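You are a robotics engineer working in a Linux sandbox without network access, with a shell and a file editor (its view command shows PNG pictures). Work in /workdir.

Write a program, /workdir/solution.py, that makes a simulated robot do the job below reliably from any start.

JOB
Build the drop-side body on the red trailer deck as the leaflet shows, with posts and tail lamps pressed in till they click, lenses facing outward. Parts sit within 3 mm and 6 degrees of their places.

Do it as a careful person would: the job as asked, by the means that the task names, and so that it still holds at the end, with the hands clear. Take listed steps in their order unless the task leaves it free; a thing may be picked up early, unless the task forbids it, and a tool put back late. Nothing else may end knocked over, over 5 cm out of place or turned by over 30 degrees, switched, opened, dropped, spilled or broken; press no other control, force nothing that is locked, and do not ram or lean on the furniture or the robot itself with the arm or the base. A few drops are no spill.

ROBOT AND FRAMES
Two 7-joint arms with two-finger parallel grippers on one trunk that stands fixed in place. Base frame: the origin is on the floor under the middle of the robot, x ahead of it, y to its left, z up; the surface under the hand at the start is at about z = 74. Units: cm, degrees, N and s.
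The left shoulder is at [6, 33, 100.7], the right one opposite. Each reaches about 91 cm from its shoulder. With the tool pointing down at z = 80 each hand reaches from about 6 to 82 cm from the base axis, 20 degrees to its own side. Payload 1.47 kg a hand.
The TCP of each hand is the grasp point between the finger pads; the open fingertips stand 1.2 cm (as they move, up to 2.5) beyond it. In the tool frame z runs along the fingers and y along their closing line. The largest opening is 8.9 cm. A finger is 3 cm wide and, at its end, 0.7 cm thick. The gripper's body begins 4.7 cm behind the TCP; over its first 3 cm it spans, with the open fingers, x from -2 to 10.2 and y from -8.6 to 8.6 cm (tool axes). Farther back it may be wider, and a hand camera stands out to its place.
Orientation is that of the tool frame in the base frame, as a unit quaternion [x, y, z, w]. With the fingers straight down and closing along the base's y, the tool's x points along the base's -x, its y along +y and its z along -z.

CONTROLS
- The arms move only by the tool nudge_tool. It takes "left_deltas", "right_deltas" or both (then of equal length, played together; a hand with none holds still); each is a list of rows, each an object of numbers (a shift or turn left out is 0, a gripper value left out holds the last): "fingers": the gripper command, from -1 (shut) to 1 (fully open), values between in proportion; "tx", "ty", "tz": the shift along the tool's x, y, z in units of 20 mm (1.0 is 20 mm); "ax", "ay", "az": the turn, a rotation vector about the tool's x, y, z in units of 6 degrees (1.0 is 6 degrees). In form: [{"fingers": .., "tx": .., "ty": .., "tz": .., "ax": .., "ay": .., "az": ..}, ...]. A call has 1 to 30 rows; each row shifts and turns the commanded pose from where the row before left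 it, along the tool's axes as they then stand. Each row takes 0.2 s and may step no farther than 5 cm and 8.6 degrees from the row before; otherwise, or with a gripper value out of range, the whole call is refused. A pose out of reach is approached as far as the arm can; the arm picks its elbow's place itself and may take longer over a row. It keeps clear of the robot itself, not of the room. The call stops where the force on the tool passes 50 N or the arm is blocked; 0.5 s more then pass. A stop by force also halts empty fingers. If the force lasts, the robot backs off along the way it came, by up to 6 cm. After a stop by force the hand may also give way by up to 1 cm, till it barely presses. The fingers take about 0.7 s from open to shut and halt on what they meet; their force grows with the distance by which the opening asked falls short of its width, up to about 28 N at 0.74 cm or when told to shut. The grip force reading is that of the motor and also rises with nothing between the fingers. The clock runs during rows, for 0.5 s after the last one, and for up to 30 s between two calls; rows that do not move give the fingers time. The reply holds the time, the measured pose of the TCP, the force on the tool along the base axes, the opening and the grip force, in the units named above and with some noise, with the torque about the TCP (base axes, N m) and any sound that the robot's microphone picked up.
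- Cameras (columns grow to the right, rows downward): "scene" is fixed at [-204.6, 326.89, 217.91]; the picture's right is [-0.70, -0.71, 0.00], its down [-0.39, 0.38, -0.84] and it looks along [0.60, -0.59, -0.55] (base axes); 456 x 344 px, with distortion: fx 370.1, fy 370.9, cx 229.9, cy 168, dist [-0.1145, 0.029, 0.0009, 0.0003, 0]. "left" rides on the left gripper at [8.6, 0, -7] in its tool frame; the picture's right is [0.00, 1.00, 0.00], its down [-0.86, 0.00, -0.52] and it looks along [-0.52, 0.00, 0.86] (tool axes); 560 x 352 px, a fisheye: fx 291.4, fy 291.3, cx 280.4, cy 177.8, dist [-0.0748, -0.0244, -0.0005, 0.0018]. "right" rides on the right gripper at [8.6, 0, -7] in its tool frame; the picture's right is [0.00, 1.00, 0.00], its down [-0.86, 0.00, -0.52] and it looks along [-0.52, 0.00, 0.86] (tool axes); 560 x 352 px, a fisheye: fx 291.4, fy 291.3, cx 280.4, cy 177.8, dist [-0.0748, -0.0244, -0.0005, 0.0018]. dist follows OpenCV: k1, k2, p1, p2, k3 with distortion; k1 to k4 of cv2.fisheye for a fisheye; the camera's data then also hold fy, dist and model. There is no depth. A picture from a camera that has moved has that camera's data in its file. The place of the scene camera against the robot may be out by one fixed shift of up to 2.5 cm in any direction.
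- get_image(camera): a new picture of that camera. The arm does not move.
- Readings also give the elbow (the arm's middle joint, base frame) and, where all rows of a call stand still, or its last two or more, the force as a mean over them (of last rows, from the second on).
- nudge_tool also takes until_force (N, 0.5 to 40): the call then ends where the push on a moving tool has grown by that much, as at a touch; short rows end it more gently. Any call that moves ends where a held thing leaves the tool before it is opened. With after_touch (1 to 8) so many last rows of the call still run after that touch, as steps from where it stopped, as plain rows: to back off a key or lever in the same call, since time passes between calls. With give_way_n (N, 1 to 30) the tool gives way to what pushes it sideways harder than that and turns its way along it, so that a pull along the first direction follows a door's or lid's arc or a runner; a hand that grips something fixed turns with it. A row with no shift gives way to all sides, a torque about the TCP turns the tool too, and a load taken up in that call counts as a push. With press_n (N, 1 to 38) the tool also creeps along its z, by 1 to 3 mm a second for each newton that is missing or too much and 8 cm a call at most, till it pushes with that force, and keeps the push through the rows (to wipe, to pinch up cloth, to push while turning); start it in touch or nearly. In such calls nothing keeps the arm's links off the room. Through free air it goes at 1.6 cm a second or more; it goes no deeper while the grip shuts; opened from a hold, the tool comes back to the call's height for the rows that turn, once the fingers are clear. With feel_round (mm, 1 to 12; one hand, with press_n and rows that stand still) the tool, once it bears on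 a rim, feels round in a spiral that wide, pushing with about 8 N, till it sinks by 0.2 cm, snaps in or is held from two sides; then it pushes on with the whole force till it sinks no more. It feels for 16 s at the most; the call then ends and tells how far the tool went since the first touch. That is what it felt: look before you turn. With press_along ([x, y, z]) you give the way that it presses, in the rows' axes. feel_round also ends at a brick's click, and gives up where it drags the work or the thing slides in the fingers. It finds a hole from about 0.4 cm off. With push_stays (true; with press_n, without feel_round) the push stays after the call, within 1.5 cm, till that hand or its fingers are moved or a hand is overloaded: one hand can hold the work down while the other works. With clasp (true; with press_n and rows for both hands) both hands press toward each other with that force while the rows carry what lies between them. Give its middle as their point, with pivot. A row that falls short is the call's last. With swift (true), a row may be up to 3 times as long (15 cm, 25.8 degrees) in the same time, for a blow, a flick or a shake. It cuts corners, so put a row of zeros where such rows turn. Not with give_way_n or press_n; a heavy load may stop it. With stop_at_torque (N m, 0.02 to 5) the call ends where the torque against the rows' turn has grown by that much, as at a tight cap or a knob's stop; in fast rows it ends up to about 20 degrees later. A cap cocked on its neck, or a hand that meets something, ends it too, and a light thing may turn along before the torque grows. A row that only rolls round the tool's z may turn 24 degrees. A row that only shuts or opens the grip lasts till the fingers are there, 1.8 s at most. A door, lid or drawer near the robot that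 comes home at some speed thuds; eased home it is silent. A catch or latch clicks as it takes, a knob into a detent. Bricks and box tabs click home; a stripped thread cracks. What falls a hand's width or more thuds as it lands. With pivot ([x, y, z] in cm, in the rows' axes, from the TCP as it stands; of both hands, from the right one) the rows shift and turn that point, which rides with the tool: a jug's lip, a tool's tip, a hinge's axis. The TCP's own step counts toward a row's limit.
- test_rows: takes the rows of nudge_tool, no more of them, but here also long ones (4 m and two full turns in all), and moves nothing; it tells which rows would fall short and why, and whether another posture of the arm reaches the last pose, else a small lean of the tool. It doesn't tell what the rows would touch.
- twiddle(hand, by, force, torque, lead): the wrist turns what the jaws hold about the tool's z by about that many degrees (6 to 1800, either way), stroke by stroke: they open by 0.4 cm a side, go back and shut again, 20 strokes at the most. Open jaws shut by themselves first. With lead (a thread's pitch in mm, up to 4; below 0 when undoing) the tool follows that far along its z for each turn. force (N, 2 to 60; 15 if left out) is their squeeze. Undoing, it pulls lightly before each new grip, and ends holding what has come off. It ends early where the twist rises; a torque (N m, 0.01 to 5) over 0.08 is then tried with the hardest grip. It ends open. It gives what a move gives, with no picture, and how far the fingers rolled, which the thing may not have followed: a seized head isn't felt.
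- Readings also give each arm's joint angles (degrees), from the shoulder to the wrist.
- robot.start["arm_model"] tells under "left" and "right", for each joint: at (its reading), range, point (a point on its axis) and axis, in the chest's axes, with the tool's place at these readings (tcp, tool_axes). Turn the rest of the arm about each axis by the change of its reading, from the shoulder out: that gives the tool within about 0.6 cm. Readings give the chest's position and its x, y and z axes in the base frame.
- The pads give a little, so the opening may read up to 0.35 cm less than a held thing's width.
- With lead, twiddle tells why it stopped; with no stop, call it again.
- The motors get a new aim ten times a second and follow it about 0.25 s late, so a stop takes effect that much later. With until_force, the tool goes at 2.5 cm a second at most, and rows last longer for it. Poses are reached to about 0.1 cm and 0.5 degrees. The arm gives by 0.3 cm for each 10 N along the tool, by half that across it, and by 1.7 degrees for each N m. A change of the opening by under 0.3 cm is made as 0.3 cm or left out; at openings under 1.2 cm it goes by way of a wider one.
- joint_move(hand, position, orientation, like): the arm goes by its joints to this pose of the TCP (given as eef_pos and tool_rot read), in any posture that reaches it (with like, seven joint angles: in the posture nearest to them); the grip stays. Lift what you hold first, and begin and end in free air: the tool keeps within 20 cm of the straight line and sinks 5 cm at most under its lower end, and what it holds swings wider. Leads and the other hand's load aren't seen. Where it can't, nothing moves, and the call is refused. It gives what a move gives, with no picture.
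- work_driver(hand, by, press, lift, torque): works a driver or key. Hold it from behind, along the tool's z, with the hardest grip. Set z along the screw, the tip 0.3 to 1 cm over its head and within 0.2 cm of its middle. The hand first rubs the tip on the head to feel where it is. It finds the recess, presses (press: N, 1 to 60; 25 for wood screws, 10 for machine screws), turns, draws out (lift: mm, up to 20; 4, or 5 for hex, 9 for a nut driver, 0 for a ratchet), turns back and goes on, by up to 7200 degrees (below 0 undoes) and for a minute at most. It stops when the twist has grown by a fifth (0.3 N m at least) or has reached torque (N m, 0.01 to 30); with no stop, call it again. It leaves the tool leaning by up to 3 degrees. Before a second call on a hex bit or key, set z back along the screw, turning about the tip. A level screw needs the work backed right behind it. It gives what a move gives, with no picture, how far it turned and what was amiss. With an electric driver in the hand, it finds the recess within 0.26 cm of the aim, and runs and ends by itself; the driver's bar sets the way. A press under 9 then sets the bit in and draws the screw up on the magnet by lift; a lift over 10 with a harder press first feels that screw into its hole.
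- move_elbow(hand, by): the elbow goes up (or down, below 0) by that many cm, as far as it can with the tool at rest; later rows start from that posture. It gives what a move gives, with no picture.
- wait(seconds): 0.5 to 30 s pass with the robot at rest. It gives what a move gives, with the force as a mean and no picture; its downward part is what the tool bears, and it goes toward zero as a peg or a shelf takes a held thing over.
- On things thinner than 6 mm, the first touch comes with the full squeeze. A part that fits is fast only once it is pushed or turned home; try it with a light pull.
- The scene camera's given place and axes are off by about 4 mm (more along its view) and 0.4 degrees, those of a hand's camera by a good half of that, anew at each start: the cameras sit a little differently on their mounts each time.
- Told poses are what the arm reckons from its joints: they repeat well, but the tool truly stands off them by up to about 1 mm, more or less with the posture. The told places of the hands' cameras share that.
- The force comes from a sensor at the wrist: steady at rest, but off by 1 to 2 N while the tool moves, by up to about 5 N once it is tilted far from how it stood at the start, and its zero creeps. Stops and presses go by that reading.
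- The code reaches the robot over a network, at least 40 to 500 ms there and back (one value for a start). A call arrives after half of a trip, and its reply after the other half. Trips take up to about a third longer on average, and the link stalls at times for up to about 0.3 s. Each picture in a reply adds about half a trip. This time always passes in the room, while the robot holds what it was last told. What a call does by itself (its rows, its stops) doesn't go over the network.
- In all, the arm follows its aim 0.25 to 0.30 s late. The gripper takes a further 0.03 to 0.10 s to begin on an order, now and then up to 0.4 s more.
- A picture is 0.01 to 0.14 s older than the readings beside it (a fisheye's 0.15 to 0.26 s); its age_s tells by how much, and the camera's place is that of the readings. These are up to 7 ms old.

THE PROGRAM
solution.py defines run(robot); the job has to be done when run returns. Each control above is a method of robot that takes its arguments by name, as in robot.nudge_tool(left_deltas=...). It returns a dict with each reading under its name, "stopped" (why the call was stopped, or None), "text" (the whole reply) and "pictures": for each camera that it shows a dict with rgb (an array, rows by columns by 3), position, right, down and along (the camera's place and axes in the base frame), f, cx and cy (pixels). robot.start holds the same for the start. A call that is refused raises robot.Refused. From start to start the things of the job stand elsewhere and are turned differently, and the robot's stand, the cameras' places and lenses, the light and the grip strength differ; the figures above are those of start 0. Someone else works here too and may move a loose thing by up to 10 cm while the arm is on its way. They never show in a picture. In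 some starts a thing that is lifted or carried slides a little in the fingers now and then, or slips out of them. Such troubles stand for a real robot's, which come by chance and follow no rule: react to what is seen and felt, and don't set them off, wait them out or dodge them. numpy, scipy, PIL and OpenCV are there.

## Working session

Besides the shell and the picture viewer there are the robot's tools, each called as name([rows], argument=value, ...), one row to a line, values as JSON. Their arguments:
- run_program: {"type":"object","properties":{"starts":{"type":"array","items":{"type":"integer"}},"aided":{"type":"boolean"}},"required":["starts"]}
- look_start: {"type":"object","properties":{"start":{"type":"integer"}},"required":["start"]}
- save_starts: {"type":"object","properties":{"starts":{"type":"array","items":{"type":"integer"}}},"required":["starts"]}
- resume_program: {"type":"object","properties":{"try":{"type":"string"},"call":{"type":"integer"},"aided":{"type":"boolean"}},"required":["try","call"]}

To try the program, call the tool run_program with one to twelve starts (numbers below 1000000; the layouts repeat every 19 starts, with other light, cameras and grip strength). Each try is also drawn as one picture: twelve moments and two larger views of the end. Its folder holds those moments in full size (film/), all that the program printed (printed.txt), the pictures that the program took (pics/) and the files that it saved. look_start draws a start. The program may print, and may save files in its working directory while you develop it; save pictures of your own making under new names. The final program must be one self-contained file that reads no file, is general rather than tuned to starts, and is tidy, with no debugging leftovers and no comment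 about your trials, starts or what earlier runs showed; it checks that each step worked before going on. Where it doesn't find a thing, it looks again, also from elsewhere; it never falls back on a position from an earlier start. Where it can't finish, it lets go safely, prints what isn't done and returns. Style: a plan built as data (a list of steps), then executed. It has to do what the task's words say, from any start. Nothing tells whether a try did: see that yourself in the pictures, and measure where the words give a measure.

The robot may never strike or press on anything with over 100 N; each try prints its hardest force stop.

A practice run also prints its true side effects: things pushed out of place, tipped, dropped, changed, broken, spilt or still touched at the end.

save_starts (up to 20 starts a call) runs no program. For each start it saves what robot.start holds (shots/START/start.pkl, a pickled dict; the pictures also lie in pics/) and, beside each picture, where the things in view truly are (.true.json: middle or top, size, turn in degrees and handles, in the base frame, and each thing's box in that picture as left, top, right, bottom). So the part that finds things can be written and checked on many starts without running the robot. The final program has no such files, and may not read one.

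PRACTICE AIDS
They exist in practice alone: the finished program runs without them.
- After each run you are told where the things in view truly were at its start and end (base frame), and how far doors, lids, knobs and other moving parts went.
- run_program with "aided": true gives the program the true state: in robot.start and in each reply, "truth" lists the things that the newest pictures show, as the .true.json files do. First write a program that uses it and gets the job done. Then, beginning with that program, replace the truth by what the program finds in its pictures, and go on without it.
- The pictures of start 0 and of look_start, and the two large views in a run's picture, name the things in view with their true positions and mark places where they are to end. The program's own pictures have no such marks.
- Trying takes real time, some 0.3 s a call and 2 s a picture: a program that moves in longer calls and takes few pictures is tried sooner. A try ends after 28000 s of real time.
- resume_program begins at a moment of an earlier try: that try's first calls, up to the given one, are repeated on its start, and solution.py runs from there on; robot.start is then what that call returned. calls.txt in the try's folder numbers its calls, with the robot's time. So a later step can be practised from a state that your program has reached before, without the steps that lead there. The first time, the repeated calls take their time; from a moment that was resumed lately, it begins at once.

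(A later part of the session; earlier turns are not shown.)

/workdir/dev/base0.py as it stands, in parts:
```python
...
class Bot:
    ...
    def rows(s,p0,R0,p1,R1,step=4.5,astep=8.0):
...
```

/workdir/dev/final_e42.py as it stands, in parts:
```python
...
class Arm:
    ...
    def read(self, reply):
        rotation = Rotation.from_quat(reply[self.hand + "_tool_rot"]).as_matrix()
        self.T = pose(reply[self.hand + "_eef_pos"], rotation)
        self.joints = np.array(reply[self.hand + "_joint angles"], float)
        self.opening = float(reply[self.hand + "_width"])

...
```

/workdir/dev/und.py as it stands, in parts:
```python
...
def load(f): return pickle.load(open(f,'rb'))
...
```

run_program(starts=[150,151,152,153,154,155,156,157,158,159])

```text
start 150: the program ran to its end; ended at 1232 s after 543 calls; force stops 0; side effects: none; picture: runs/052_start150/film.png
truly, at the start (base frame, cm): trailer deck middle [45.5, -23.6, 76.3], turned 177.0 degrees; side panel middle [63.3, 19.4, 77.1], turned -83.0 degrees; side panel middle [66.6, 19.8, 77.1], turned -83.0 degrees; side panel middle [69.9, 20.2, 77.1], turned -83.0 degrees; side panel middle [73.2, 20.6, 77.1], turned -83.0 degrees; striped tailgate middle [76.4, 21.0, 77.1], turned -83.0 degrees; headboard middle [79.7, 21.4, 78.2], turned -83.0 degrees; roof bow middle [52.7, -49.9, 79.0], turned -74.0 degrees; roof bow middle [56.5, -48.8, 79.0], turned -74.0 degrees; roof bow middle [60.3, -47.7, 79.0], turned -74.0 degrees; ridge pole middle [71.7, -16.8, 77.4], turned -94.0 degrees; model toolbox middle [38.3, -9.6, 75.5], turned 89.0 degrees; model fire extinguisher middle [40.1, 8.8, 76.1], turned -86.0 degrees; body post middle [71.7, -41.6, 78.5], turned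 -75.0 degrees; body post middle [76.3, -40.3, 78.5], turned -75.0 degrees; body post middle [72.9, -46.2, 78.5], turned -75.0 degrees
truly, at the end (base frame, cm): trailer deck middle [45.5, -23.6, 76.3], turned 177.0 degrees; side panel middle [37.5, -15.2, 80.9], turned 177.0 degrees; side panel middle [53.5, -16.1, 80.9], turned -3.0 degrees; side panel middle [52.6, -32.0, 80.9], turned -3.0 degrees; side panel middle [36.6, -31.1, 80.9], turned -3.0 degrees; striped tailgate middle [29.0, -22.6, 80.9], turned -93.0 degrees; headboard middle [61.0, -24.6, 82.0], turned -93.0 degrees; roof bow middle [61.0, -24.5, 87.8], turned -93.0 degrees; roof bow middle [45.1, -23.6, 87.8], turned 87.0 degrees; roof bow middle [29.1, -22.6, 87.8], turned -93.0 degrees; ridge pole middle [45.2, -23.6, 91.2], turned -4.0 degrees; model toolbox middle [65.1, -22.2, 79.3], turned -3.0 degrees; model fire extinguisher middle [64.7, -29.3, 79.9], turned 91.0 degrees; body post middle [61.4, -16.5, 81.1], turned -93.0 degrees; body post middle [44.6, -31.6, 81.1], turned 87.0 degrees; body post middle [60.5, -32.5, 81.1], turned -93.0 degrees
Trying again: the tail lamp is not in its place
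Trying again: the ridge pole does not sit right

start 151: the program ran to its end; ended at 1298 s after 565 calls; force stops 0; side effects: none; picture: runs/052_start151/film.png
truly, at the start (base frame, cm): trailer deck middle [54.0, -14.6, 76.3], turned -15.0 degrees; side panel middle [66.8, 26.0, 77.1], turned -87.0 degrees; side panel middle [70.1, 26.2, 77.1], turned -87.0 degrees; side panel middle [73.4, 26.4, 77.1], turned -87.0 degrees; side panel middle [76.6, 26.6, 77.1], turned -87.0 degrees; striped tailgate middle [79.9, 26.8, 77.1], turned -87.0 degrees; headboard middle [83.2, 27.0, 78.2], turned -87.0 degrees; roof bow middle [52.4, -40.4, 79.0], turned -97.0 degrees; roof bow middle [56.3, -40.9, 79.0], turned -97.0 degrees; roof bow middle [60.3, -41.4, 79.0], turned -97.0 degrees; ridge pole middle [81.6, -12.4, 77.4], turned -88.0 degrees; model toolbox middle [39.7, 31.8, 75.5], turned 179.0 degrees; model fire extinguisher middle [55.7, 36.8, 76.1], turned -148.0 degrees; body post middle [71.5, -49.1, 78.5], turned -101.0 degrees; body post middle [76.2, -50.0, 78.5], turned -101.0 degrees; tail lamp middle [48.3, 43.1, 74.6], turned 88.0 degrees
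truly, at the end (base frame, cm): trailer deck middle [53.9, -14.6, 76.3], turned -14.0 degrees; side panel middle [48.6, -4.9, 80.9], turned -14.0 degrees; side panel middle [44.7, -20.5, 80.9], turned -14.0 degrees; side panel middle [64.2, -9.0, 80.9], turned -15.0 degrees; side panel middle [60.1, -24.4, 80.9], turned -14.0 degrees; striped tailgate middle [69.9, -18.7, 80.9], turned -104.0 degrees; headboard middle [38.9, -10.7, 82.0], turned -104.0 degrees; roof bow middle [38.9, -10.8, 87.8], turned 76.0 degrees; roof bow middle [54.5, -14.8, 87.8], turned -105.0 degrees; roof bow middle [69.9, -18.8, 87.8], turned -104.0 degrees; ridge pole middle [54.5, -14.8, 91.2], turned 165.0 degrees; model toolbox middle [34.4, -12.1, 79.3], turned 166.0 degrees; model fire extinguisher middle [36.2, -5.3, 79.9], turned 138.0 degrees; body post middle [56.4, -7.0, 81.1], turned 166.0 degrees; body post middle [67.9, -26.5, 81.1], turned 165.0 degrees; body post middle [52.4, -22.5, 81.1], turned -14.0 degrees
Trying again: the toolbox slipped out of the fingers
Trying again: the side panel slipped out of the fingers

start 152: the program ran to its end; ended at 1074 s after 485 calls; force stops 0; side effects: none; picture: runs/052_start152/film.png
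truly, at the start (base frame, cm): trailer deck middle [62.3, -5.4, 76.3], turned -91.0 degrees; side panel middle [65.9, 35.2, 77.1], turned -117.0 degrees; side panel middle [68.8, 33.7, 77.1], turned -117.0 degrees; side panel middle [71.8, 32.2, 77.1], turned -117.0 degrees; side panel middle [74.7, 30.7, 77.1], turned -117.0 degrees; striped tailgate middle [77.6, 29.1, 77.1], turned -117.0 degrees; headboard middle [80.5, 27.6, 78.2], turned -117.0 degrees; roof bow middle [43.6, -37.4, 79.0], turned -127.0 degrees; roof bow middle [46.9, -39.7, 79.0], turned -127.0 degrees; roof bow middle [50.1, -42.1, 79.0], turned -127.0 degrees; ridge pole middle [75.6, -11.0, 77.4], turned -88.0 degrees; model toolbox middle [48.6, 38.8, 75.5], turned -99.0 degrees; model fire extinguisher middle [35.7, 36.0, 76.1], turned -87.0 degrees; body post middle [69.2, -39.7, 78.5], turned -98.0 degrees; body post middle [74.0, -40.4, 78.5], turned -98.0 degrees; body post middle [68.5, -44.4, 78.5], turned -98.0 degrees
truly, at the end (base frame, cm): trailer deck middle [62.3, -5.4, 76.3], turned -90.0 degrees; side panel middle [54.3, 2.1, 80.9], turned 90.0 degrees; side panel middle [54.2, -13.9, 80.9], turned 90.0 degrees; side panel middle [70.3, 2.0, 80.9], turned 90.0 degrees; side panel middle [70.2, -14.0, 80.9], turned 90.0 degrees; striped tailgate middle [62.1, -21.9, 80.9], turned 180.0 degrees; headboard middle [62.4, 10.1, 82.0], turned 180.0 degrees; roof bow middle [62.3, -5.9, 87.8], turned -1.0 degrees; roof bow middle [62.2, -21.8, 87.8], turned 180.0 degrees; roof bow middle [62.4, 10.2, 87.8], turned 180.0 degrees; ridge pole middle [62.3, -5.9, 91.2], turned -90.0 degrees; model toolbox middle [60.0, 14.2, 79.3], turned 90.0 degrees; model fire extinguisher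 middle [66.9, 14.0, 79.9], turned 58.0 degrees; body post middle [54.2, -21.8, 81.1], turned -91.0 degrees; body post middle [70.4, 10.1, 81.1], turned 0.0 degrees; body post middle [54.3, -5.8, 81.1], turned -90.0 degrees
Trying again: the toolbox slipped out of the fingers

start 153: the program ran to its end; ended at 1113 s after 467 calls; force stops 1, the hardest at 50 N; side effects: none; picture: runs/052_start153/film.png
truly, at the start (base frame, cm): trailer deck middle [59.1, -11.0, 76.3], turned -90.0 degrees; side panel middle [61.2, 22.8, 77.1], turned -90.0 degrees; side panel middle [64.5, 22.8, 77.1], turned -90.0 degrees; side panel middle [67.8, 22.8, 77.1], turned -90.0 degrees; side panel middle [71.1, 22.8, 77.1], turned -90.0 degrees; striped tailgate middle [74.4, 22.8, 77.1], turned -90.0 degrees; headboard middle [77.7, 22.8, 78.2], turned -90.0 degrees; roof bow middle [45.7, -48.7, 79.0], turned -83.0 degrees; roof bow middle [49.7, -48.2, 79.0], turned -83.0 degrees; roof bow middle [53.7, -47.8, 79.0], turned -83.0 degrees; ridge pole middle [76.1, -16.1, 77.4], turned -99.0 degrees; model toolbox middle [34.5, 5.1, 75.5], turned 94.0 degrees; model fire extinguisher middle [74.3, 6.8, 76.1], turned 143.0 degrees; body post middle [68.8, -43.4, 78.5], turned -106.0 degrees; body post middle [73.4, -44.7, 78.5], turned -106.0 degrees; body post middle [67.5, -48.0, 78.5], turned -106.0 degrees
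truly, at the end (base frame, cm): trailer deck middle [59.2, -11.0, 76.3], turned -90.0 degrees; side panel middle [51.1, -3.6, 80.9], turned 90.0 degrees; side panel middle [51.2, -19.6, 80.9], turned -90.0 degrees; side panel middle [67.2, -3.5, 80.9], turned 90.0 degrees; side panel middle [67.2, -19.5, 80.9], turned -90.0 degrees; striped tailgate middle [59.2, -27.5, 80.9], turned 0.0 degrees; headboard middle [59.1, 4.4, 82.0], turned 0.0 degrees; roof bow middle [59.2, 4.5, 87.8], turned 0.0 degrees; roof bow middle [59.2, -11.5, 87.8], turned -180.0 degrees; roof bow middle [59.3, -27.5, 87.8], turned -180.0 degrees; ridge pole middle [59.3, -11.6, 91.2], turned -90.0 degrees; model toolbox middle [56.5, 8.4, 79.3], turned 90.0 degrees; model fire extinguisher middle [63.6, 8.4, 79.9], turned -167.0 degrees; body post middle [67.2, -11.5, 81.1], turned -180.0 degrees; body post middle [67.1, 4.5, 81.1], turned -180.0 degrees; body post middle [51.2, -11.6, 81.1], turned -180.0 degrees
Trying again: the pole rest was not where it had been

start 154: the program ran to its end; ended at 1146 s after 456 calls; force stops 0; side effects: none; picture: runs/052_start154/film.png
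truly, at the start (base frame, cm): trailer deck middle [48.4, -2.0, 76.3], turned 153.0 degrees; side panel middle [64.3, 37.7, 77.1], turned -95.0 degrees; side panel middle [67.5, 37.5, 77.1], turned -95.0 degrees; side panel middle [70.8, 37.2, 77.1], turned -95.0 degrees; side panel middle [74.1, 36.9, 77.1], turned -95.0 degrees; striped tailgate middle [77.4, 36.7, 77.1], turned -95.0 degrees; headboard middle [80.7, 36.4, 78.2], turned -95.0 degrees; roof bow middle [39.6, -34.2, 79.0], turned -94.0 degrees; roof bow middle [43.6, -34.4, 79.0], turned -94.0 degrees; roof bow middle [47.6, -34.7, 79.0], turned -94.0 degrees; ridge pole middle [77.3, -2.0, 77.4], turned -93.0 degrees; model toolbox middle [46.5, 33.9, 75.5], turned 178.0 degrees; model fire extinguisher middle [62.7, 20.1, 76.1], turned 91.0 degrees; body post middle [73.5, -33.5, 78.5], turned -117.0 degrees; body post middle [77.8, -35.7, 78.5], turned -117.0 degrees; body post middle [71.3, -37.8, 78.5], turned -117.0 degrees
truly, at the end (base frame, cm): trailer deck middle [48.4, -2.0, 76.3], turned 153.0 degrees; side panel middle [58.8, 1.7, 80.9], turned 153.0 degrees; side panel middle [51.3, -12.5, 80.9], turned 152.0 degrees; side panel middle [44.6, 9.0, 80.9], turned 153.0 degrees; side panel middle [37.1, -5.1, 80.9], turned 153.0 degrees; striped tailgate middle [33.7, 5.6, 80.9], turned 62.0 degrees; headboard middle [62.2, -9.2, 82.0], turned 63.0 degrees; roof bow middle [62.1, -9.1, 87.8], turned -118.0 degrees; roof bow middle [47.9, -1.7, 87.8], turned 63.0 degrees; roof bow middle [33.7, 5.7, 87.8], turned 63.0 degrees; ridge pole middle [47.9, -1.8, 91.2], turned 152.0 degrees; model toolbox middle [66.8, -8.7, 79.3], turned 153.0 degrees; model fire extinguisher middle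 [63.6, -15.0, 79.9], turned 3.0 degrees; body post middle [44.3, -8.8, 81.1], turned -117.0 degrees; body post middle [30.1, -1.4, 81.1], turned 63.0 degrees; body post middle [58.5, -16.2, 81.1], turned -117.0 degrees

start 155: the program ran to its end; ended at 1092 s after 470 calls; force stops 0; side effects: none; picture: runs/052_start155/film.png
truly, at the start (base frame, cm): trailer deck middle [44.8, -4.8, 76.3], turned 88.0 degrees; side panel middle [59.8, 20.6, 77.1], turned -91.0 degrees; side panel middle [63.1, 20.5, 77.1], turned -91.0 degrees; side panel middle [66.4, 20.4, 77.1], turned -91.0 degrees; side panel middle [69.7, 20.4, 77.1], turned -91.0 degrees; striped tailgate middle [73.0, 20.3, 77.1], turned -91.0 degrees; headboard middle [76.3, 20.2, 78.2], turned -91.0 degrees; roof bow middle [48.6, -45.3, 79.0], turned -69.0 degrees; roof bow middle [52.3, -43.8, 79.0], turned -69.0 degrees; roof bow middle [56.0, -42.3, 79.0], turned -69.0 degrees; ridge pole middle [74.5, -10.6, 77.4], turned -94.0 degrees; model toolbox middle [53.8, 32.2, 75.5], turned -103.0 degrees; model fire extinguisher middle [67.1, 37.3, 76.1], turned -157.0 degrees; body post middle [74.6, -34.6, 78.5], turned -119.0 degrees; body post middle [78.8, -37.0, 78.5], turned -119.0 degrees; body post middle [72.2, -38.9, 78.5], turned -119.0 degrees
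truly, at the end (base frame, cm): trailer deck middle [44.8, -4.8, 76.3], turned 88.0 degrees; side panel middle [52.5, -12.7, 80.9], turned 88.0 degrees; side panel middle [36.5, -12.1, 80.9], turned 88.0 degrees; side panel middle [53.1, 3.3, 80.9], turned 88.0 degrees; side panel middle [37.1, 3.9, 80.9], turned 88.0 degrees; striped tailgate middle [45.4, 11.7, 80.9], turned 178.0 degrees; headboard middle [44.3, -20.4, 82.0], turned -2.0 degrees; roof bow middle [44.3, -20.3, 87.8], turned -2.0 degrees; roof bow middle [44.9, -4.3, 87.8], turned 178.0 degrees; roof bow middle [45.5, 11.7, 87.8], turned 178.0 degrees; ridge pole middle [44.9, -4.2, 91.2], turned 88.0 degrees; model toolbox middle [46.6, -24.4, 79.3], turned -92.0 degrees; model fire extinguisher middle [39.5, -24.1, 79.9], turned -129.0 degrees; body post middle [53.4, 11.4, 81.1], turned -92.0 degrees; body post middle [36.2, -20.0, 81.1], turned 178.0 degrees; body post middle [52.8, -4.6, 81.1], turned -92.0 degrees
Trying again: the fingers missed the toolbox
Trying again: the toolbox was not where it had been

start 156: the program ran to its end; ended at 1207 s after 478 calls; force stops 0; side effects: none; picture: runs/052_start156/film.png
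truly, at the start (base frame, cm): trailer deck middle [62.8, -0.1, 76.3], turned -91.0 degrees; side panel middle [69.2, 38.6, 77.1], turned -117.0 degrees; side panel middle [72.1, 37.0, 77.1], turned -117.0 degrees; side panel middle [75.0, 35.5, 77.1], turned -117.0 degrees; side panel middle [78.0, 34.0, 77.1], turned -117.0 degrees; striped tailgate middle [80.9, 32.5, 77.1], turned -117.0 degrees; headboard middle [83.8, 31.0, 78.2], turned -117.0 degrees; roof bow middle [46.4, -34.2, 79.0], turned -96.0 degrees; roof bow middle [50.4, -34.6, 79.0], turned -96.0 degrees; roof bow middle [54.3, -35.0, 79.0], turned -96.0 degrees; ridge pole middle [77.7, -6.9, 77.4], turned -91.0 degrees; model toolbox middle [47.9, 22.5, 75.5], turned 21.0 degrees; model fire extinguisher middle [67.2, 48.1, 76.1], turned 35.0 degrees; body post middle [70.6, -33.8, 78.5], turned -84.0 degrees; body post middle [75.3, -33.3, 78.5], turned -84.0 degrees; body post middle [71.1, -38.6, 78.5], turned -84.0 degrees
truly, at the end (base frame, cm): trailer deck middle [62.8, -0.1, 76.3], turned -91.0 degrees; side panel middle [54.8, 7.5, 80.9], turned 89.0 degrees; side panel middle [54.6, -8.4, 80.9], turned 89.0 degrees; side panel middle [70.8, 7.4, 80.9], turned 89.0 degrees; side panel middle [70.6, -8.7, 80.9], turned 89.0 degrees; striped tailgate middle [62.6, -16.6, 80.9], turned 179.0 degrees; headboard middle [62.9, 15.4, 82.0], turned 179.0 degrees; roof bow middle [62.7, -0.5, 87.8], turned -1.0 degrees; roof bow middle [62.6, -16.6, 87.8], turned 179.0 degrees; roof bow middle [62.9, 15.5, 87.8], turned -1.0 degrees; ridge pole middle [62.7, -0.7, 91.2], turned -90.0 degrees; model toolbox middle [60.5, 19.5, 79.3], turned -91.0 degrees; model fire extinguisher middle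 [67.5, 19.3, 79.9], turned -85.0 degrees; body post middle [54.8, -0.5, 81.1], turned -91.0 degrees; body post middle [54.9, 15.5, 81.1], turned 89.0 degrees; body post middle [54.6, -16.5, 81.1], turned 89.0 degrees
Trying again: the headboard is not in its place

start 157: the program ran to its end; ended at 1182 s after 507 calls; force stops 0; side effects: none; picture: runs/052_start157/film.png
truly, at the start (base frame, cm): trailer deck middle [44.6, -22.2, 76.3], turned -2.0 degrees; side panel middle [67.1, 20.8, 77.1], turned -107.0 degrees; side panel middle [70.2, 19.9, 77.1], turned -107.0 degrees; side panel middle [73.4, 18.9, 77.1], turned -107.0 degrees; side panel middle [76.5, 18.0, 77.1], turned -107.0 degrees; striped tailgate middle [79.7, 17.0, 77.1], turned -107.0 degrees; headboard middle [82.9, 16.1, 78.2], turned -107.0 degrees; roof bow middle [42.9, -46.9, 79.0], turned -91.0 degrees; roof bow middle [46.9, -47.0, 79.0], turned -91.0 degrees; roof bow middle [50.9, -47.1, 79.0], turned -91.0 degrees; ridge pole middle [75.4, -18.0, 77.4], turned -90.0 degrees; model toolbox middle [67.4, -6.1, 75.5], turned -162.0 degrees; model fire extinguisher middle [57.3, 23.7, 76.1], turned -2.0 degrees; body post middle [68.4, -41.1, 78.5], turned -99.0 degrees; body post middle [73.1, -41.8, 78.5], turned -99.0 degrees; body post middle [67.6, -45.8, 78.5], turned -99.0 degrees
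truly, at the end (base frame, cm): trailer deck middle [44.6, -22.2, 76.3], turned -2.0 degrees; side panel middle [37.4, -14.0, 80.9], turned 178.0 degrees; side panel middle [53.4, -14.4, 80.9], turned -1.0 degrees; side panel middle [36.9, -29.9, 80.9], turned -2.0 degrees; side panel middle [52.9, -30.4, 80.9], turned -2.0 degrees; striped tailgate middle [61.1, -22.7, 80.9], turned -92.0 degrees; headboard middle [29.2, -21.8, 82.0], turned -92.0 degrees; roof bow middle [45.1, -22.3, 87.8], turned -92.0 degrees; roof bow middle [61.1, -22.6, 87.8], turned 89.0 degrees; roof bow middle [29.2, -21.8, 87.8], turned 88.0 degrees; ridge pole middle [45.2, -22.2, 91.2], turned -2.0 degrees; model toolbox middle [25.1, -24.1, 79.3], turned -2.0 degrees; model fire extinguisher middle [25.3, -17.2, 79.9], turned 27.0 degrees; body post middle [60.9, -30.6, 81.1], turned -92.0 degrees; body post middle [28.9, -29.7, 81.1], turned 179.0 degrees; body post middle [45.3, -14.2, 81.1], turned 178.0 degrees

start 158: the program ran to its end; ended at 1125 s after 481 calls; force stops 0; side effects: none; picture: runs/052_start158/film.png
truly, at the start (base frame, cm): trailer deck middle [64.7, -1.1, 76.3], turned -96.0 degrees; side panel middle [66.2, 33.0, 77.1], turned -95.0 degrees; side panel middle [69.5, 32.7, 77.1], turned -95.0 degrees; side panel middle [72.8, 32.4, 77.1], turned -95.0 degrees; side panel middle [76.1, 32.1, 77.1], turned -95.0 degrees; striped tailgate middle [79.3, 31.8, 77.1], turned -95.0 degrees; headboard middle [82.6, 31.5, 78.2], turned -95.0 degrees; roof bow middle [51.6, -37.8, 79.0], turned -89.0 degrees; roof bow middle [55.6, -37.7, 79.0], turned -89.0 degrees; roof bow middle [59.6, -37.6, 79.0], turned -89.0 degrees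; ridge pole middle [79.1, 2.5, 77.4], turned -90.0 degrees; model toolbox middle [48.5, 30.0, 75.5], turned -148.0 degrees; model fire extinguisher middle [59.0, 41.5, 76.1], turned 138.0 degrees; body post middle [72.5, -35.8, 78.5], turned -80.0 degrees; body post middle [77.3, -35.0, 78.5], turned -80.0 degrees; body post middle [73.4, -40.5, 78.5], turned -80.0 degrees
truly, at the end (base frame, cm): trailer deck middle [64.7, -1.1, 76.3], turned -96.0 degrees; side panel middle [57.5, 7.2, 80.9], turned 84.0 degrees; side panel middle [56.0, -8.8, 80.9], turned 85.0 degrees; side panel middle [73.4, 5.6, 80.9], turned 84.0 degrees; striped tailgate middle [63.1, -17.5, 80.9], turned 174.0 degrees; headboard middle [66.3, 14.4, 82.0], turned 174.0 degrees; roof bow middle [63.1, -17.5, 87.8], turned -6.0 degrees; roof bow middle [66.2, 14.4, 87.8], turned -6.0 degrees; ridge pole middle [64.6, -1.7, 91.2], turned 84.0 degrees; model toolbox middle [64.2, 18.5, 79.3], turned -96.0 degrees; model fire extinguisher middle [71.2, 17.8, 79.9], turned 12.0 degrees; body post middle [56.7, -0.8, 81.1], turned 174.0 degrees; body post middle [58.3, 15.1, 81.1], turned -96.0 degrees; body post middle [55.1, -16.7, 81.1], turned -96.0 degrees; body post middle [72.6, -2.4, 81.1], turned -96.0 degrees; body post middle [74.2, 13.5, 81.1], turned -9.0 degrees

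start 159: the program ran to its end; ended at 1468 s after 559 calls; force stops 0; side effects: none; picture: runs/052_start159/film.png
truly, at the start (base frame, cm): trailer deck middle [46.0, -5.8, 76.3], turned -176.0 degrees; side panel middle [60.6, 28.2, 77.1], turned -92.0 degrees; side panel middle [63.9, 28.1, 77.1], turned -92.0 degrees; side panel middle [67.2, 28.0, 77.1], turned -92.0 degrees; side panel middle [70.5, 27.9, 77.1], turned -92.0 degrees; striped tailgate middle [73.8, 27.8, 77.1], turned -92.0 degrees; headboard middle [77.1, 27.7, 78.2], turned -92.0 degrees; roof bow middle [42.1, -40.4, 79.0], turned -91.0 degrees; roof bow middle [46.1, -40.5, 79.0], turned -91.0 degrees; roof bow middle [50.1, -40.6, 79.0], turned -91.0 degrees; ridge pole middle [73.2, -10.2, 77.4], turned -95.0 degrees; model toolbox middle [55.2, 44.5, 75.5], turned -143.0 degrees; model fire extinguisher middle [78.6, 15.2, 76.1], turned -33.0 degrees; body post middle [68.8, -40.1, 78.5], turned -68.0 degrees; body post middle [73.3, -38.3, 78.5], turned -68.0 degrees; body post middle [70.6, -44.6, 78.5], turned -68.0 degrees
truly, at the end (base frame, cm): trailer deck middle [46.0, -5.8, 76.3], turned -176.0 degrees; side panel middle [53.0, 2.7, 80.9], turned 4.0 degrees; side panel middle [53.9, -13.3, 80.9], turned 4.0 degrees; side panel middle [37.1, 1.7, 80.9], turned 4.0 degrees; side panel middle [38.0, -14.2, 80.9], turned 4.0 degrees; striped tailgate middle [29.5, -6.8, 80.9], turned 94.0 degrees; headboard middle [61.5, -4.8, 82.0], turned -86.0 degrees; roof bow middle [61.5, -4.8, 87.8], turned -86.0 degrees; roof bow middle [45.6, -5.8, 87.8], turned -86.0 degrees; roof bow middle [29.6, -6.7, 87.8], turned 94.0 degrees; ridge pole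 middle [45.6, -5.8, 91.2], turned -176.0 degrees; model toolbox middle [65.3, -2.1, 79.3], turned 4.0 degrees; model fire extinguisher middle [65.7, -9.1, 79.9], turned -20.0 degrees; body post middle [61.0, 3.2, 81.1], turned -87.0 degrees; body post middle [46.0, -13.8, 81.1], turned -87.0 degrees; body post middle [62.0, -12.8, 81.1], turned -87.0 degrees
Trying again: the toolbox had to be pulled into the open
Trying again: the ridge pole does not sit right
The tailgate has come loose.
Stopped: no hand can bring a tailgate to its place.
Not done: 1 x tailgate.
```

```bash
cd /workdir; cat /tmp/reg.txt | cut -c1-170; pgrep -fa y93 | head -3; for s in 150 151 152 153 154 155 156 157 158 159; do echo $s $(ls runs/052_start$s/pics/*.png | tail -7 | xargs -n1 basename); done; cat runs/052_start158/pics/$(ls runs/052_start158/pics | grep json | tail -1)
```

```text
32
048_start125 197 post same [ 74.73 -28.07  74.8 ] [ 74.73 -28.07  74.8 ] looks 2 | then OFFER post right lean 43 at [42.00 -1.61 25s
048_start125 425 headboard DIFF [76.76 15.33 76.83] [76.4  13.59 77.15] looks 2 | then SEAT headboard left lean 15 at [56.12 14 32s
048_start125 579 roof bow same [53.28 17.88 74.65] [53.28 17.88 74.65] looks 2 | then TROUBLE the roof bow had to be pulled in 38s
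048_start125 642 roof bow same [50.95 15.97 74.65] [50.9  16.11 74.65] looks 2 | then TROUBLE the roof bow had to be pulled in 35s
048_start128 97 tail lamp same [ 60.88 -27.9   75.07] [ 60.88 -27.9   75.07] looks 2 | then TROUBLE the tail lamp had to be pulled i 189s
048_start128 140 tail lamp same [ 61.12 -27.88  75.03] [ 61.12 -27.87  75.03] looks 2 | then TROUBLE the tail lamp had to be pulled i 71s
048_start128 183 tail lamp same [ 63.79 -27.74  74.6 ] [ 63.8  -27.74  74.6 ] looks 2 | then TROUBLE the tail lamp had to be pulled i 34s
048_start128 227 tail lamp same [ 64.48 -28.19  74.6 ] [ 64.48 -28.19  74.6 ] looks 2 | then TROUBLE the tail lamp had to be pulled i 31s
048_start128 271 tail lamp same [ 64.21 -28.27  74.6 ] [ 64.21 -28.27  74.6 ] looks 2 | then TROUBLE the tail lamp had to be pulled i 34s
048_start128 315 tail lamp same [ 64.03 -28.64  74.6 ] [ 64.04 -28.64  74.6 ] looks 2 | then TROUBLE the tail lamp had to be pulled i 40s
046_start122 342 side panel same [53.63 10.17 74.3 ] [53.63 10.17 74.3 ] looks 2 | then OFFER side panel left lean 45 at [57.24  48s
043_start110 68 tail lamp same [67.92 45.32 74.6 ] [67.95 45.37 74.6 ] looks 3 | then OFFER tail lamp left lean 49 at [42.00 0 51s
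043_start112 229 side panel DIFF [65.61 18.69 79.  ] [ 43.66 -11.19  74.3 ] looks 3 | then SEAT side panel left lean 0 at [37.44 -1 45s
043_start112 453 side panel same [ 50.78 -23.59  78.81] [ 50.78 -23.59  78.81] looks 2 | then OFFER side panel left lean 44 at [51.14  31s
043_start115 133 post same [52.42  3.5  79.3 ] [52.42  3.5  79.3 ] looks 2 | then OFFER post left lean 43 at [42.00 1.61 8 35s
050_start143 96 tail lamp same [ 67.06 -40.31  74.6 ] [ 67.06 -40.31  74.6 ] looks 2 | then REST tail lamp right lean 15 at [41.00 - 35s
32
048_start125 393 headboard same [76.75 15.08 76.85] [76.75 15.08 76.85] looks 2 | then TROUBLE the headboard had to be pulled i 38s
048_start125 549 roof bow same [55.6  18.54 74.65] [55.6  18.54 74.65] looks 2 | then TROUBLE the roof bow had to be pulled in 36s
048_start125 609 roof bow same [50.98 17.33 74.65] [50.98 17.33 74.65] looks 2 | then OFFER roof bow right lean 30 at [46.35 - 39s
048_start125 674 roof bow same [47.91 16.22 74.65] [47.91 16.22 74.65] looks 2 | then OFFER roof bow right lean 42 at [54.52 - 27s
048_start128 118 tail lamp same [ 61.17 -27.85  75.1 ] [ 61.17 -27.85  75.1 ] looks 2 | then TROUBLE the tail lamp had to be pulled i 67s
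048_start128 162 tail lamp same [ 61.34 -27.99  74.92] [ 61.32 -27.98  74.91] looks 2 | then TROUBLE the tail lamp had to be pulled i 45s
048_start128 205 tail lamp same [ 65.53 -26.14  74.6 ] [ 65.53 -26.14  74.6 ] looks 2 | then TROUBLE the tail lamp had to be pulled i 87s
048_start128 249 tail lamp same [ 64.09 -26.01  74.6 ] [ 64.09 -26.01  74.6 ] looks 2 | then TROUBLE the tail lamp had to be pulled i 39s
048_start128 293 tail lamp same [ 65.37 -26.28  74.6 ] [ 65.37 -26.28  74.6 ] looks 2 | then TROUBLE the tail lamp had to be pulled i 46s
046_start122 258 side panel same [56.95  6.79 74.3 ] [56.95  6.76 74.3 ] looks 2 | then SEAT side panel left lean 0 at [40.45 -1 40s
043_start108 39 tail lamp same [44.83 46.54 74.6 ] [44.83 46.54 74.6 ] looks 2 | then OFFER tail lamp left lean 43 at [42.00 0 31s
043_start110 339 tailgate same [63.25  5.13 80.97] [63.26  5.14 80.97] looks 2 | then TROUBLE the tailgate was not where it ha 84s
043_start112 350 side panel same [47.52 -4.6  74.3 ] [47.52 -4.59 74.3 ] looks 2 | then OFFER side panel left lean 44 at [58.25  24s
043_start113 406 roof bow same [ 62.44 -37.34  78.37] [ 62.44 -37.33  78.37] looks 2 | then SEAT roof bow right lean 0 at [69.86 -18 48s
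050_start142 365 headboard same [76.41 20.16 78.06] [76.43 20.09 78.  ] looks 2 | then SEAT headboard left lean 0 at [52.26 -4. 54s
050_start145 108 fire extinguisher same [88.4  27.25 76.12] [88.4  27.25 76.12] looks 2 | then SEAT fire extinguisher left lean 30 at [ 20s
150 576_right.png 578_left.png 587_right.png 589_right.png 591_right.png 593_right.png 595_right.png
151 587_right.png 592_right.png 599_right.png 602_left.png 610_right.png 612_right.png 617_right.png
152 506_right.png 513_right.png 515_left.png 524_right.png 527_left.png 530_right.png 534_left.png
153 489_right.png 497_right.png 499_left.png 507_right.png 509_right.png 511_right.png 515_left.png
154 486_left.png 488_right.png 496_left.png 498_left.png 501_right.png 504_right.png 507_right.png
155 495_right.png 502_right.png 504_left.png 512_right.png 514_right.png 517_right.png 519_right.png
156 501_right.png 508_right.png 510_left.png 519_right.png 522_left.png 525_right.png 529_left.png
157 532_right.png 539_right.png 541_left.png 549_right.png 551_right.png 553_right.png 557_right.png
158 508_right.png 511_left.png 520_right.png 523_left.png 526_right.png 529_left.png 531_left.png
159 590_right.png 594_right.png 596_right.png 600_right.png 604_left.png 609_right.png 613_right.png
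{"position": [69.0, 21.57, 106.81], "right": [0.9745, -0.2244, -0.003], "down": [-0.2228, -0.9688, 0.1083], "along": [-0.0272, -0.105, -0.9941], "f": 291.4, "cx": 280.4, "cy": 177.8, "fy": 291.3, "dist": [-0.0748, -0.0244, -0.0005, 0.0018], "model": "fisheye", "age_s": 0.219}
```

```bash
cd /workdir; cat > dev/y94.py <<'E'
import glob,json,sys,cv2,numpy as np
# lamps and whole-trailer crops from the program's own last pictures; decks: start:x:y:yaw
run=sys.argv[1]; rows=[]
for a in sys.argv[2:]:
    s,x,y,yaw=a.split(':'); x,y,yaw=float(x),float(y),np.radians(float(yaw)); u=np.array([np.cos(yaw),np.sin(yaw),0]); v=np.array([-u[1],u[0],0]); O=np.array([x,y,78.6])+.5*u
    P=sorted(glob.glob(f'/workdir/runs/{run}_start{s}/pics/*t.json')); best=[]
    def px(c,p):
        d=np.atleast_2d(p)-c['position']; q=d@np.array([c['right'],c['down'],c['along']]).T; r=np.linalg.norm(q[:,:2],axis=1)+1e-9; th=np.arctan2(r,q[:,2]); k=c['dist']; t=th*(1+k[0]*th**2+k[1]*th**4+k[2]*th**6+k[3]*th**8)
        return q[:,:2]/r[:,None]*t[:,None]*c['f']+(c['cx'],c['cy'])
    ims=[]
    for side in (-5.5,5.5):
        L=O+19.8*u+side*v+(0,0,.8); opts=[]
        for f in P[-22:]:
            c=json.load(open(f)); p=px(c,L)[0]; d=np.array(c['position'])-L; n=np.linalg.norm(d)
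            if 45<p[0]<515 and 30<p[1]<322 and not(p[1]>215 and abs(abs(p[0]-280)-130)<70): opts.append(((1.2+d@u/n*1.5)/n,f,p,n))
        if not opts: ims.append(np.zeros((180,180,3),np.uint8)); continue
        _,f,p,n=max(opts,key=lambda o:o[0]); im=cv2.imread(f[:-4]+'png'); w=int(291*8/n)
        im=cv2.resize(cv2.getRectSubPix(im,(w,w),tuple(map(float,p))),(180,180),interpolation=cv2.INTER_CUBIC); cv2.putText(im,s+' '+f.split('/')[-1][:3],(3,14),0,.45,(0,255,255),1); ims.append(im)
    opts=[]
    for f in P[-8:]:
        c=json.load(open(f)); p=px(c,[O+a*u+b*v+(0,0,5) for a in(-22,-11,0,11,22) for b in(-9,9)]); opts.append((((p[:,0]>20)&(p[:,0]<540)&(p[:,1]>0)&(p[:,1]<352)).sum(),f))
    im=cv2.resize(cv2.imread(max(opts)[1][:-4]+'png'),(572,360)); rows.append(np.hstack([np.vstack(ims),im]))
rows+=[np.zeros_like(rows[0])]*(-len(rows)%2)
for k in range(0,len(rows),6): cv2.imwrite('/workdir/v/%s.png'%'abc'[k//6],np.vstack([np.hstack(rows[i:i+2]) for i in range(k,min(k+6,len(rows)),2)]))
E
python dev/y94.py 052 150:45.5:-23.6:177 151:53.9:-14.6:-14.4 152:62.3:-5.4:-90.4 153:59.2:-11:-90 154:48.4:-2:152.7 155:44.8:-4.8:88 156:62.8:-.1:-90.7 157:44.6:-22.2:-1.7 158:64.7:-1.1:-95.7 159:46:-5.8:-176.4; ls v
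```

```text
a.png
b.png
```

View /workdir/v/a.png

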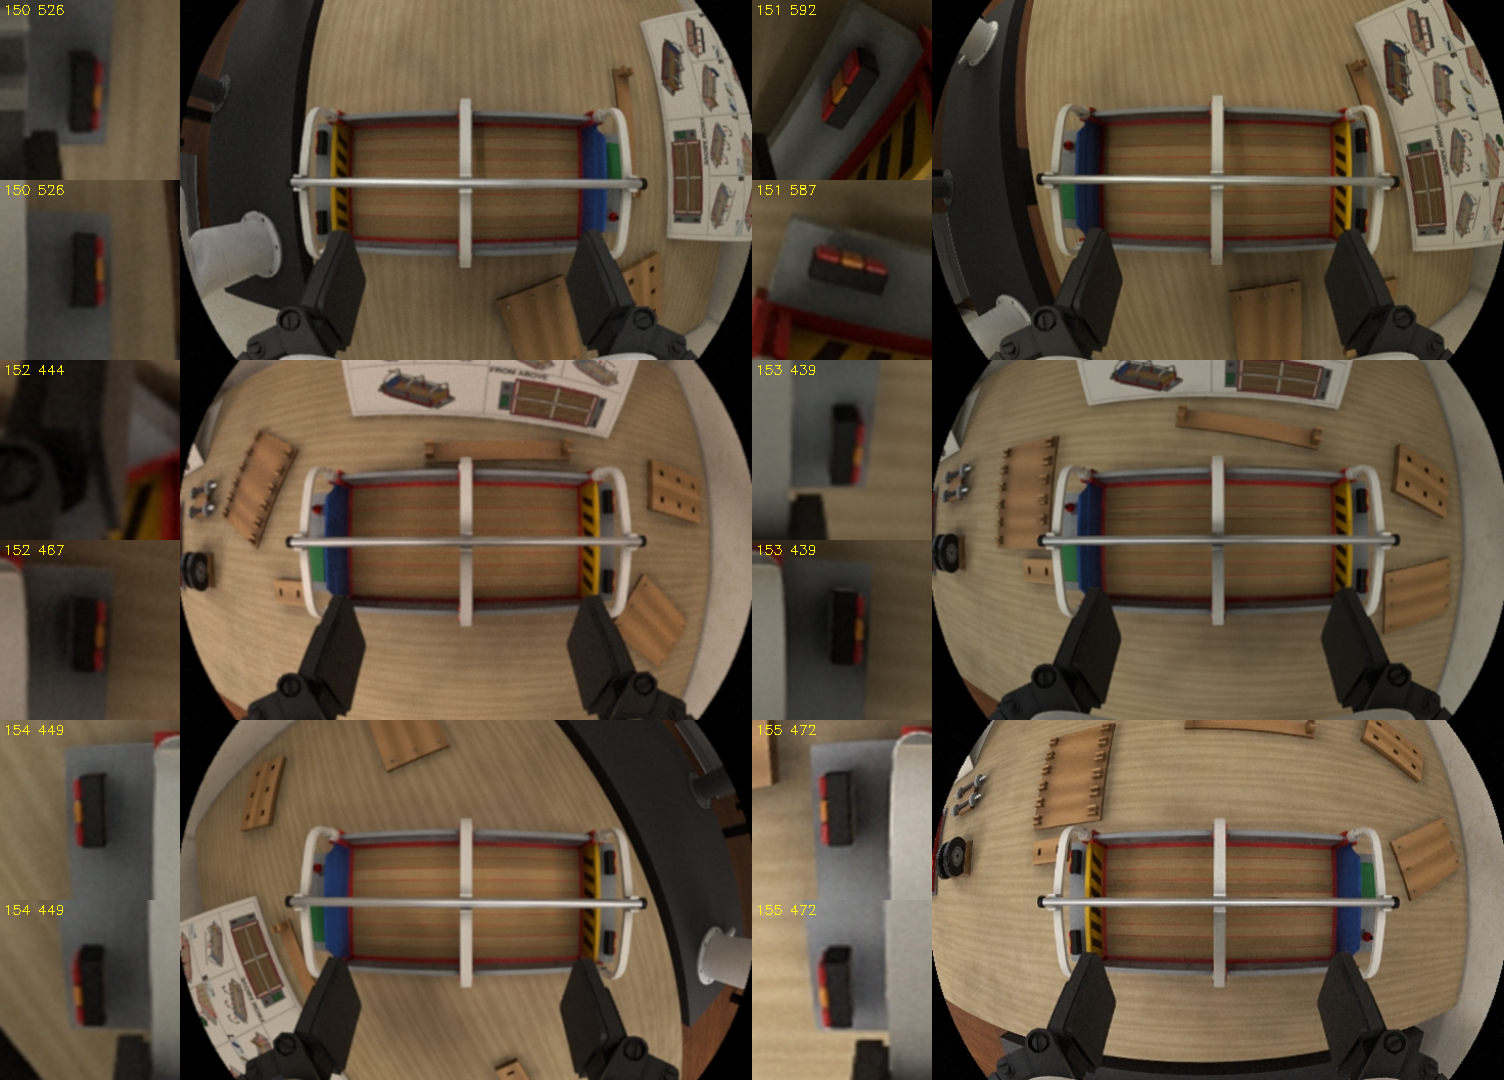

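View /workdir/v/b.png

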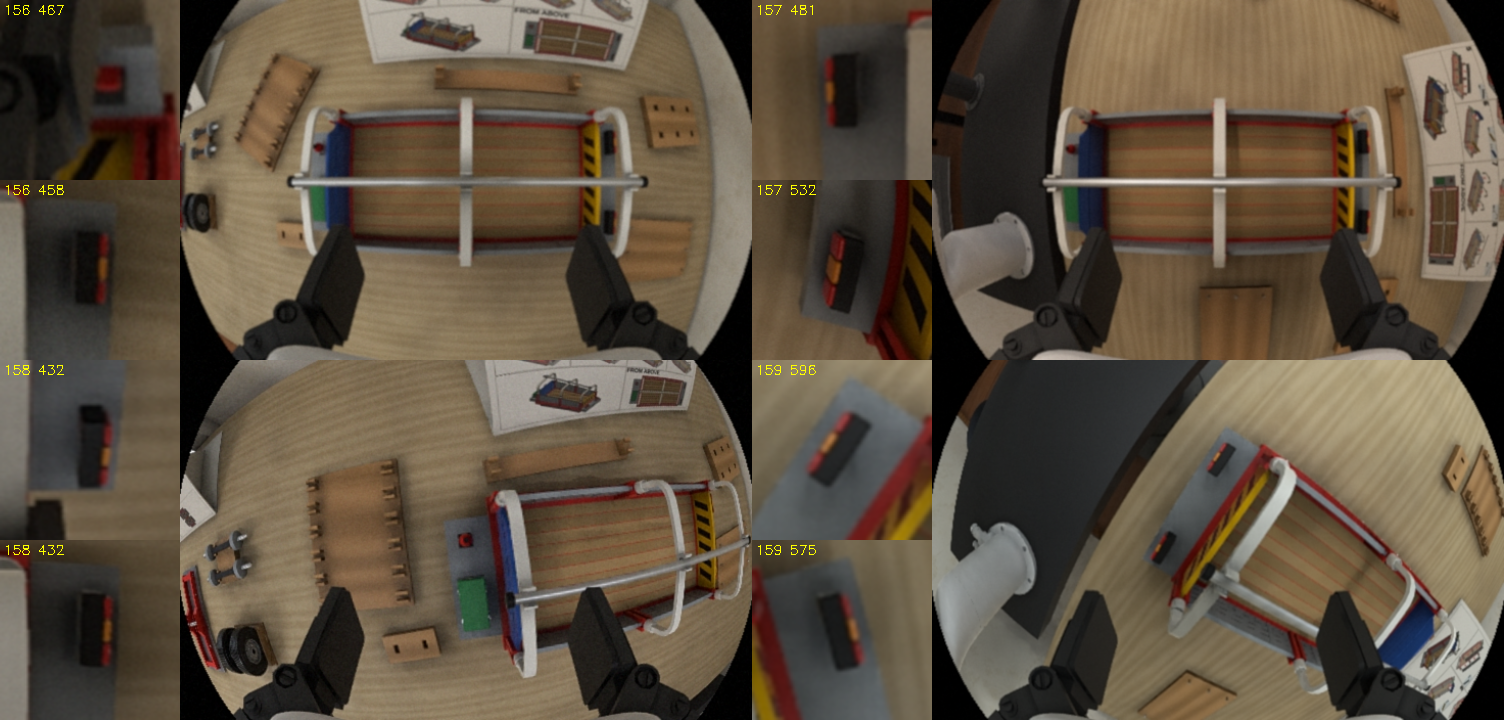

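```bash
cd /workdir && cmp solution.py dev/final_e42.py && echo "same as validated build" && python3 -c "import ast;ast.parse(open('solution.py').read());print('parses')" && wc -l solution.py && grep -nE "open\(|pickle|np\.load|imread|imwrite|truth|\.save\(" solution.py | head; grep -nE "^(import|from) " solution.py; ls -d tries/052* 2>/dev/null || ls -d */052* 2>/dev/null
```

```text
same as validated build
parses
2767 solution.py
14:import heapq
15:import itertools
16:from collections import defaultdict
17:from contextlib import suppress
18:from dataclasses import dataclass, replace
19:from functools import cached_property, lru_cache, partial
21:import cv2
22:import numpy as np
23:from scipy.ndimage import grey_erosion
24:from scipy.spatial.transform import Rotation
runs/052_start150
runs/052_start151
runs/052_start152
runs/052_start153
runs/052_start154
runs/052_start155
runs/052_start156
runs/052_start157
runs/052_start158
runs/052_start159
```

```bash
cd /workdir && ls runs/052_start159 && cat runs/052_start159/printed.txt | tail -40; for s in 150 151 152 153 154 155 156 157 158; do echo "== $s"; tail -8 runs/052_start$s/printed.txt; done
```

```text
calls.txt
film
film.png
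pics
printed.txt
solution.py
Trying again: the toolbox had to be pulled into the open
Trying again: the ridge pole does not sit right
The tailgate has come loose.
Stopped: no hand can bring a tailgate to its place.
Not done: 1 x tailgate.
== 150
Trying again: the tail lamp is not in its place
Trying again: the ridge pole does not sit right
== 151
Trying again: the toolbox slipped out of the fingers
Trying again: the side panel slipped out of the fingers
== 152
Trying again: the toolbox slipped out of the fingers
== 153
Trying again: the pole rest was not where it had been
== 154
== 155
Trying again: the fingers missed the toolbox
Trying again: the toolbox was not where it had been
== 156
Trying again: the headboard is not in its place
== 157
== 158
```

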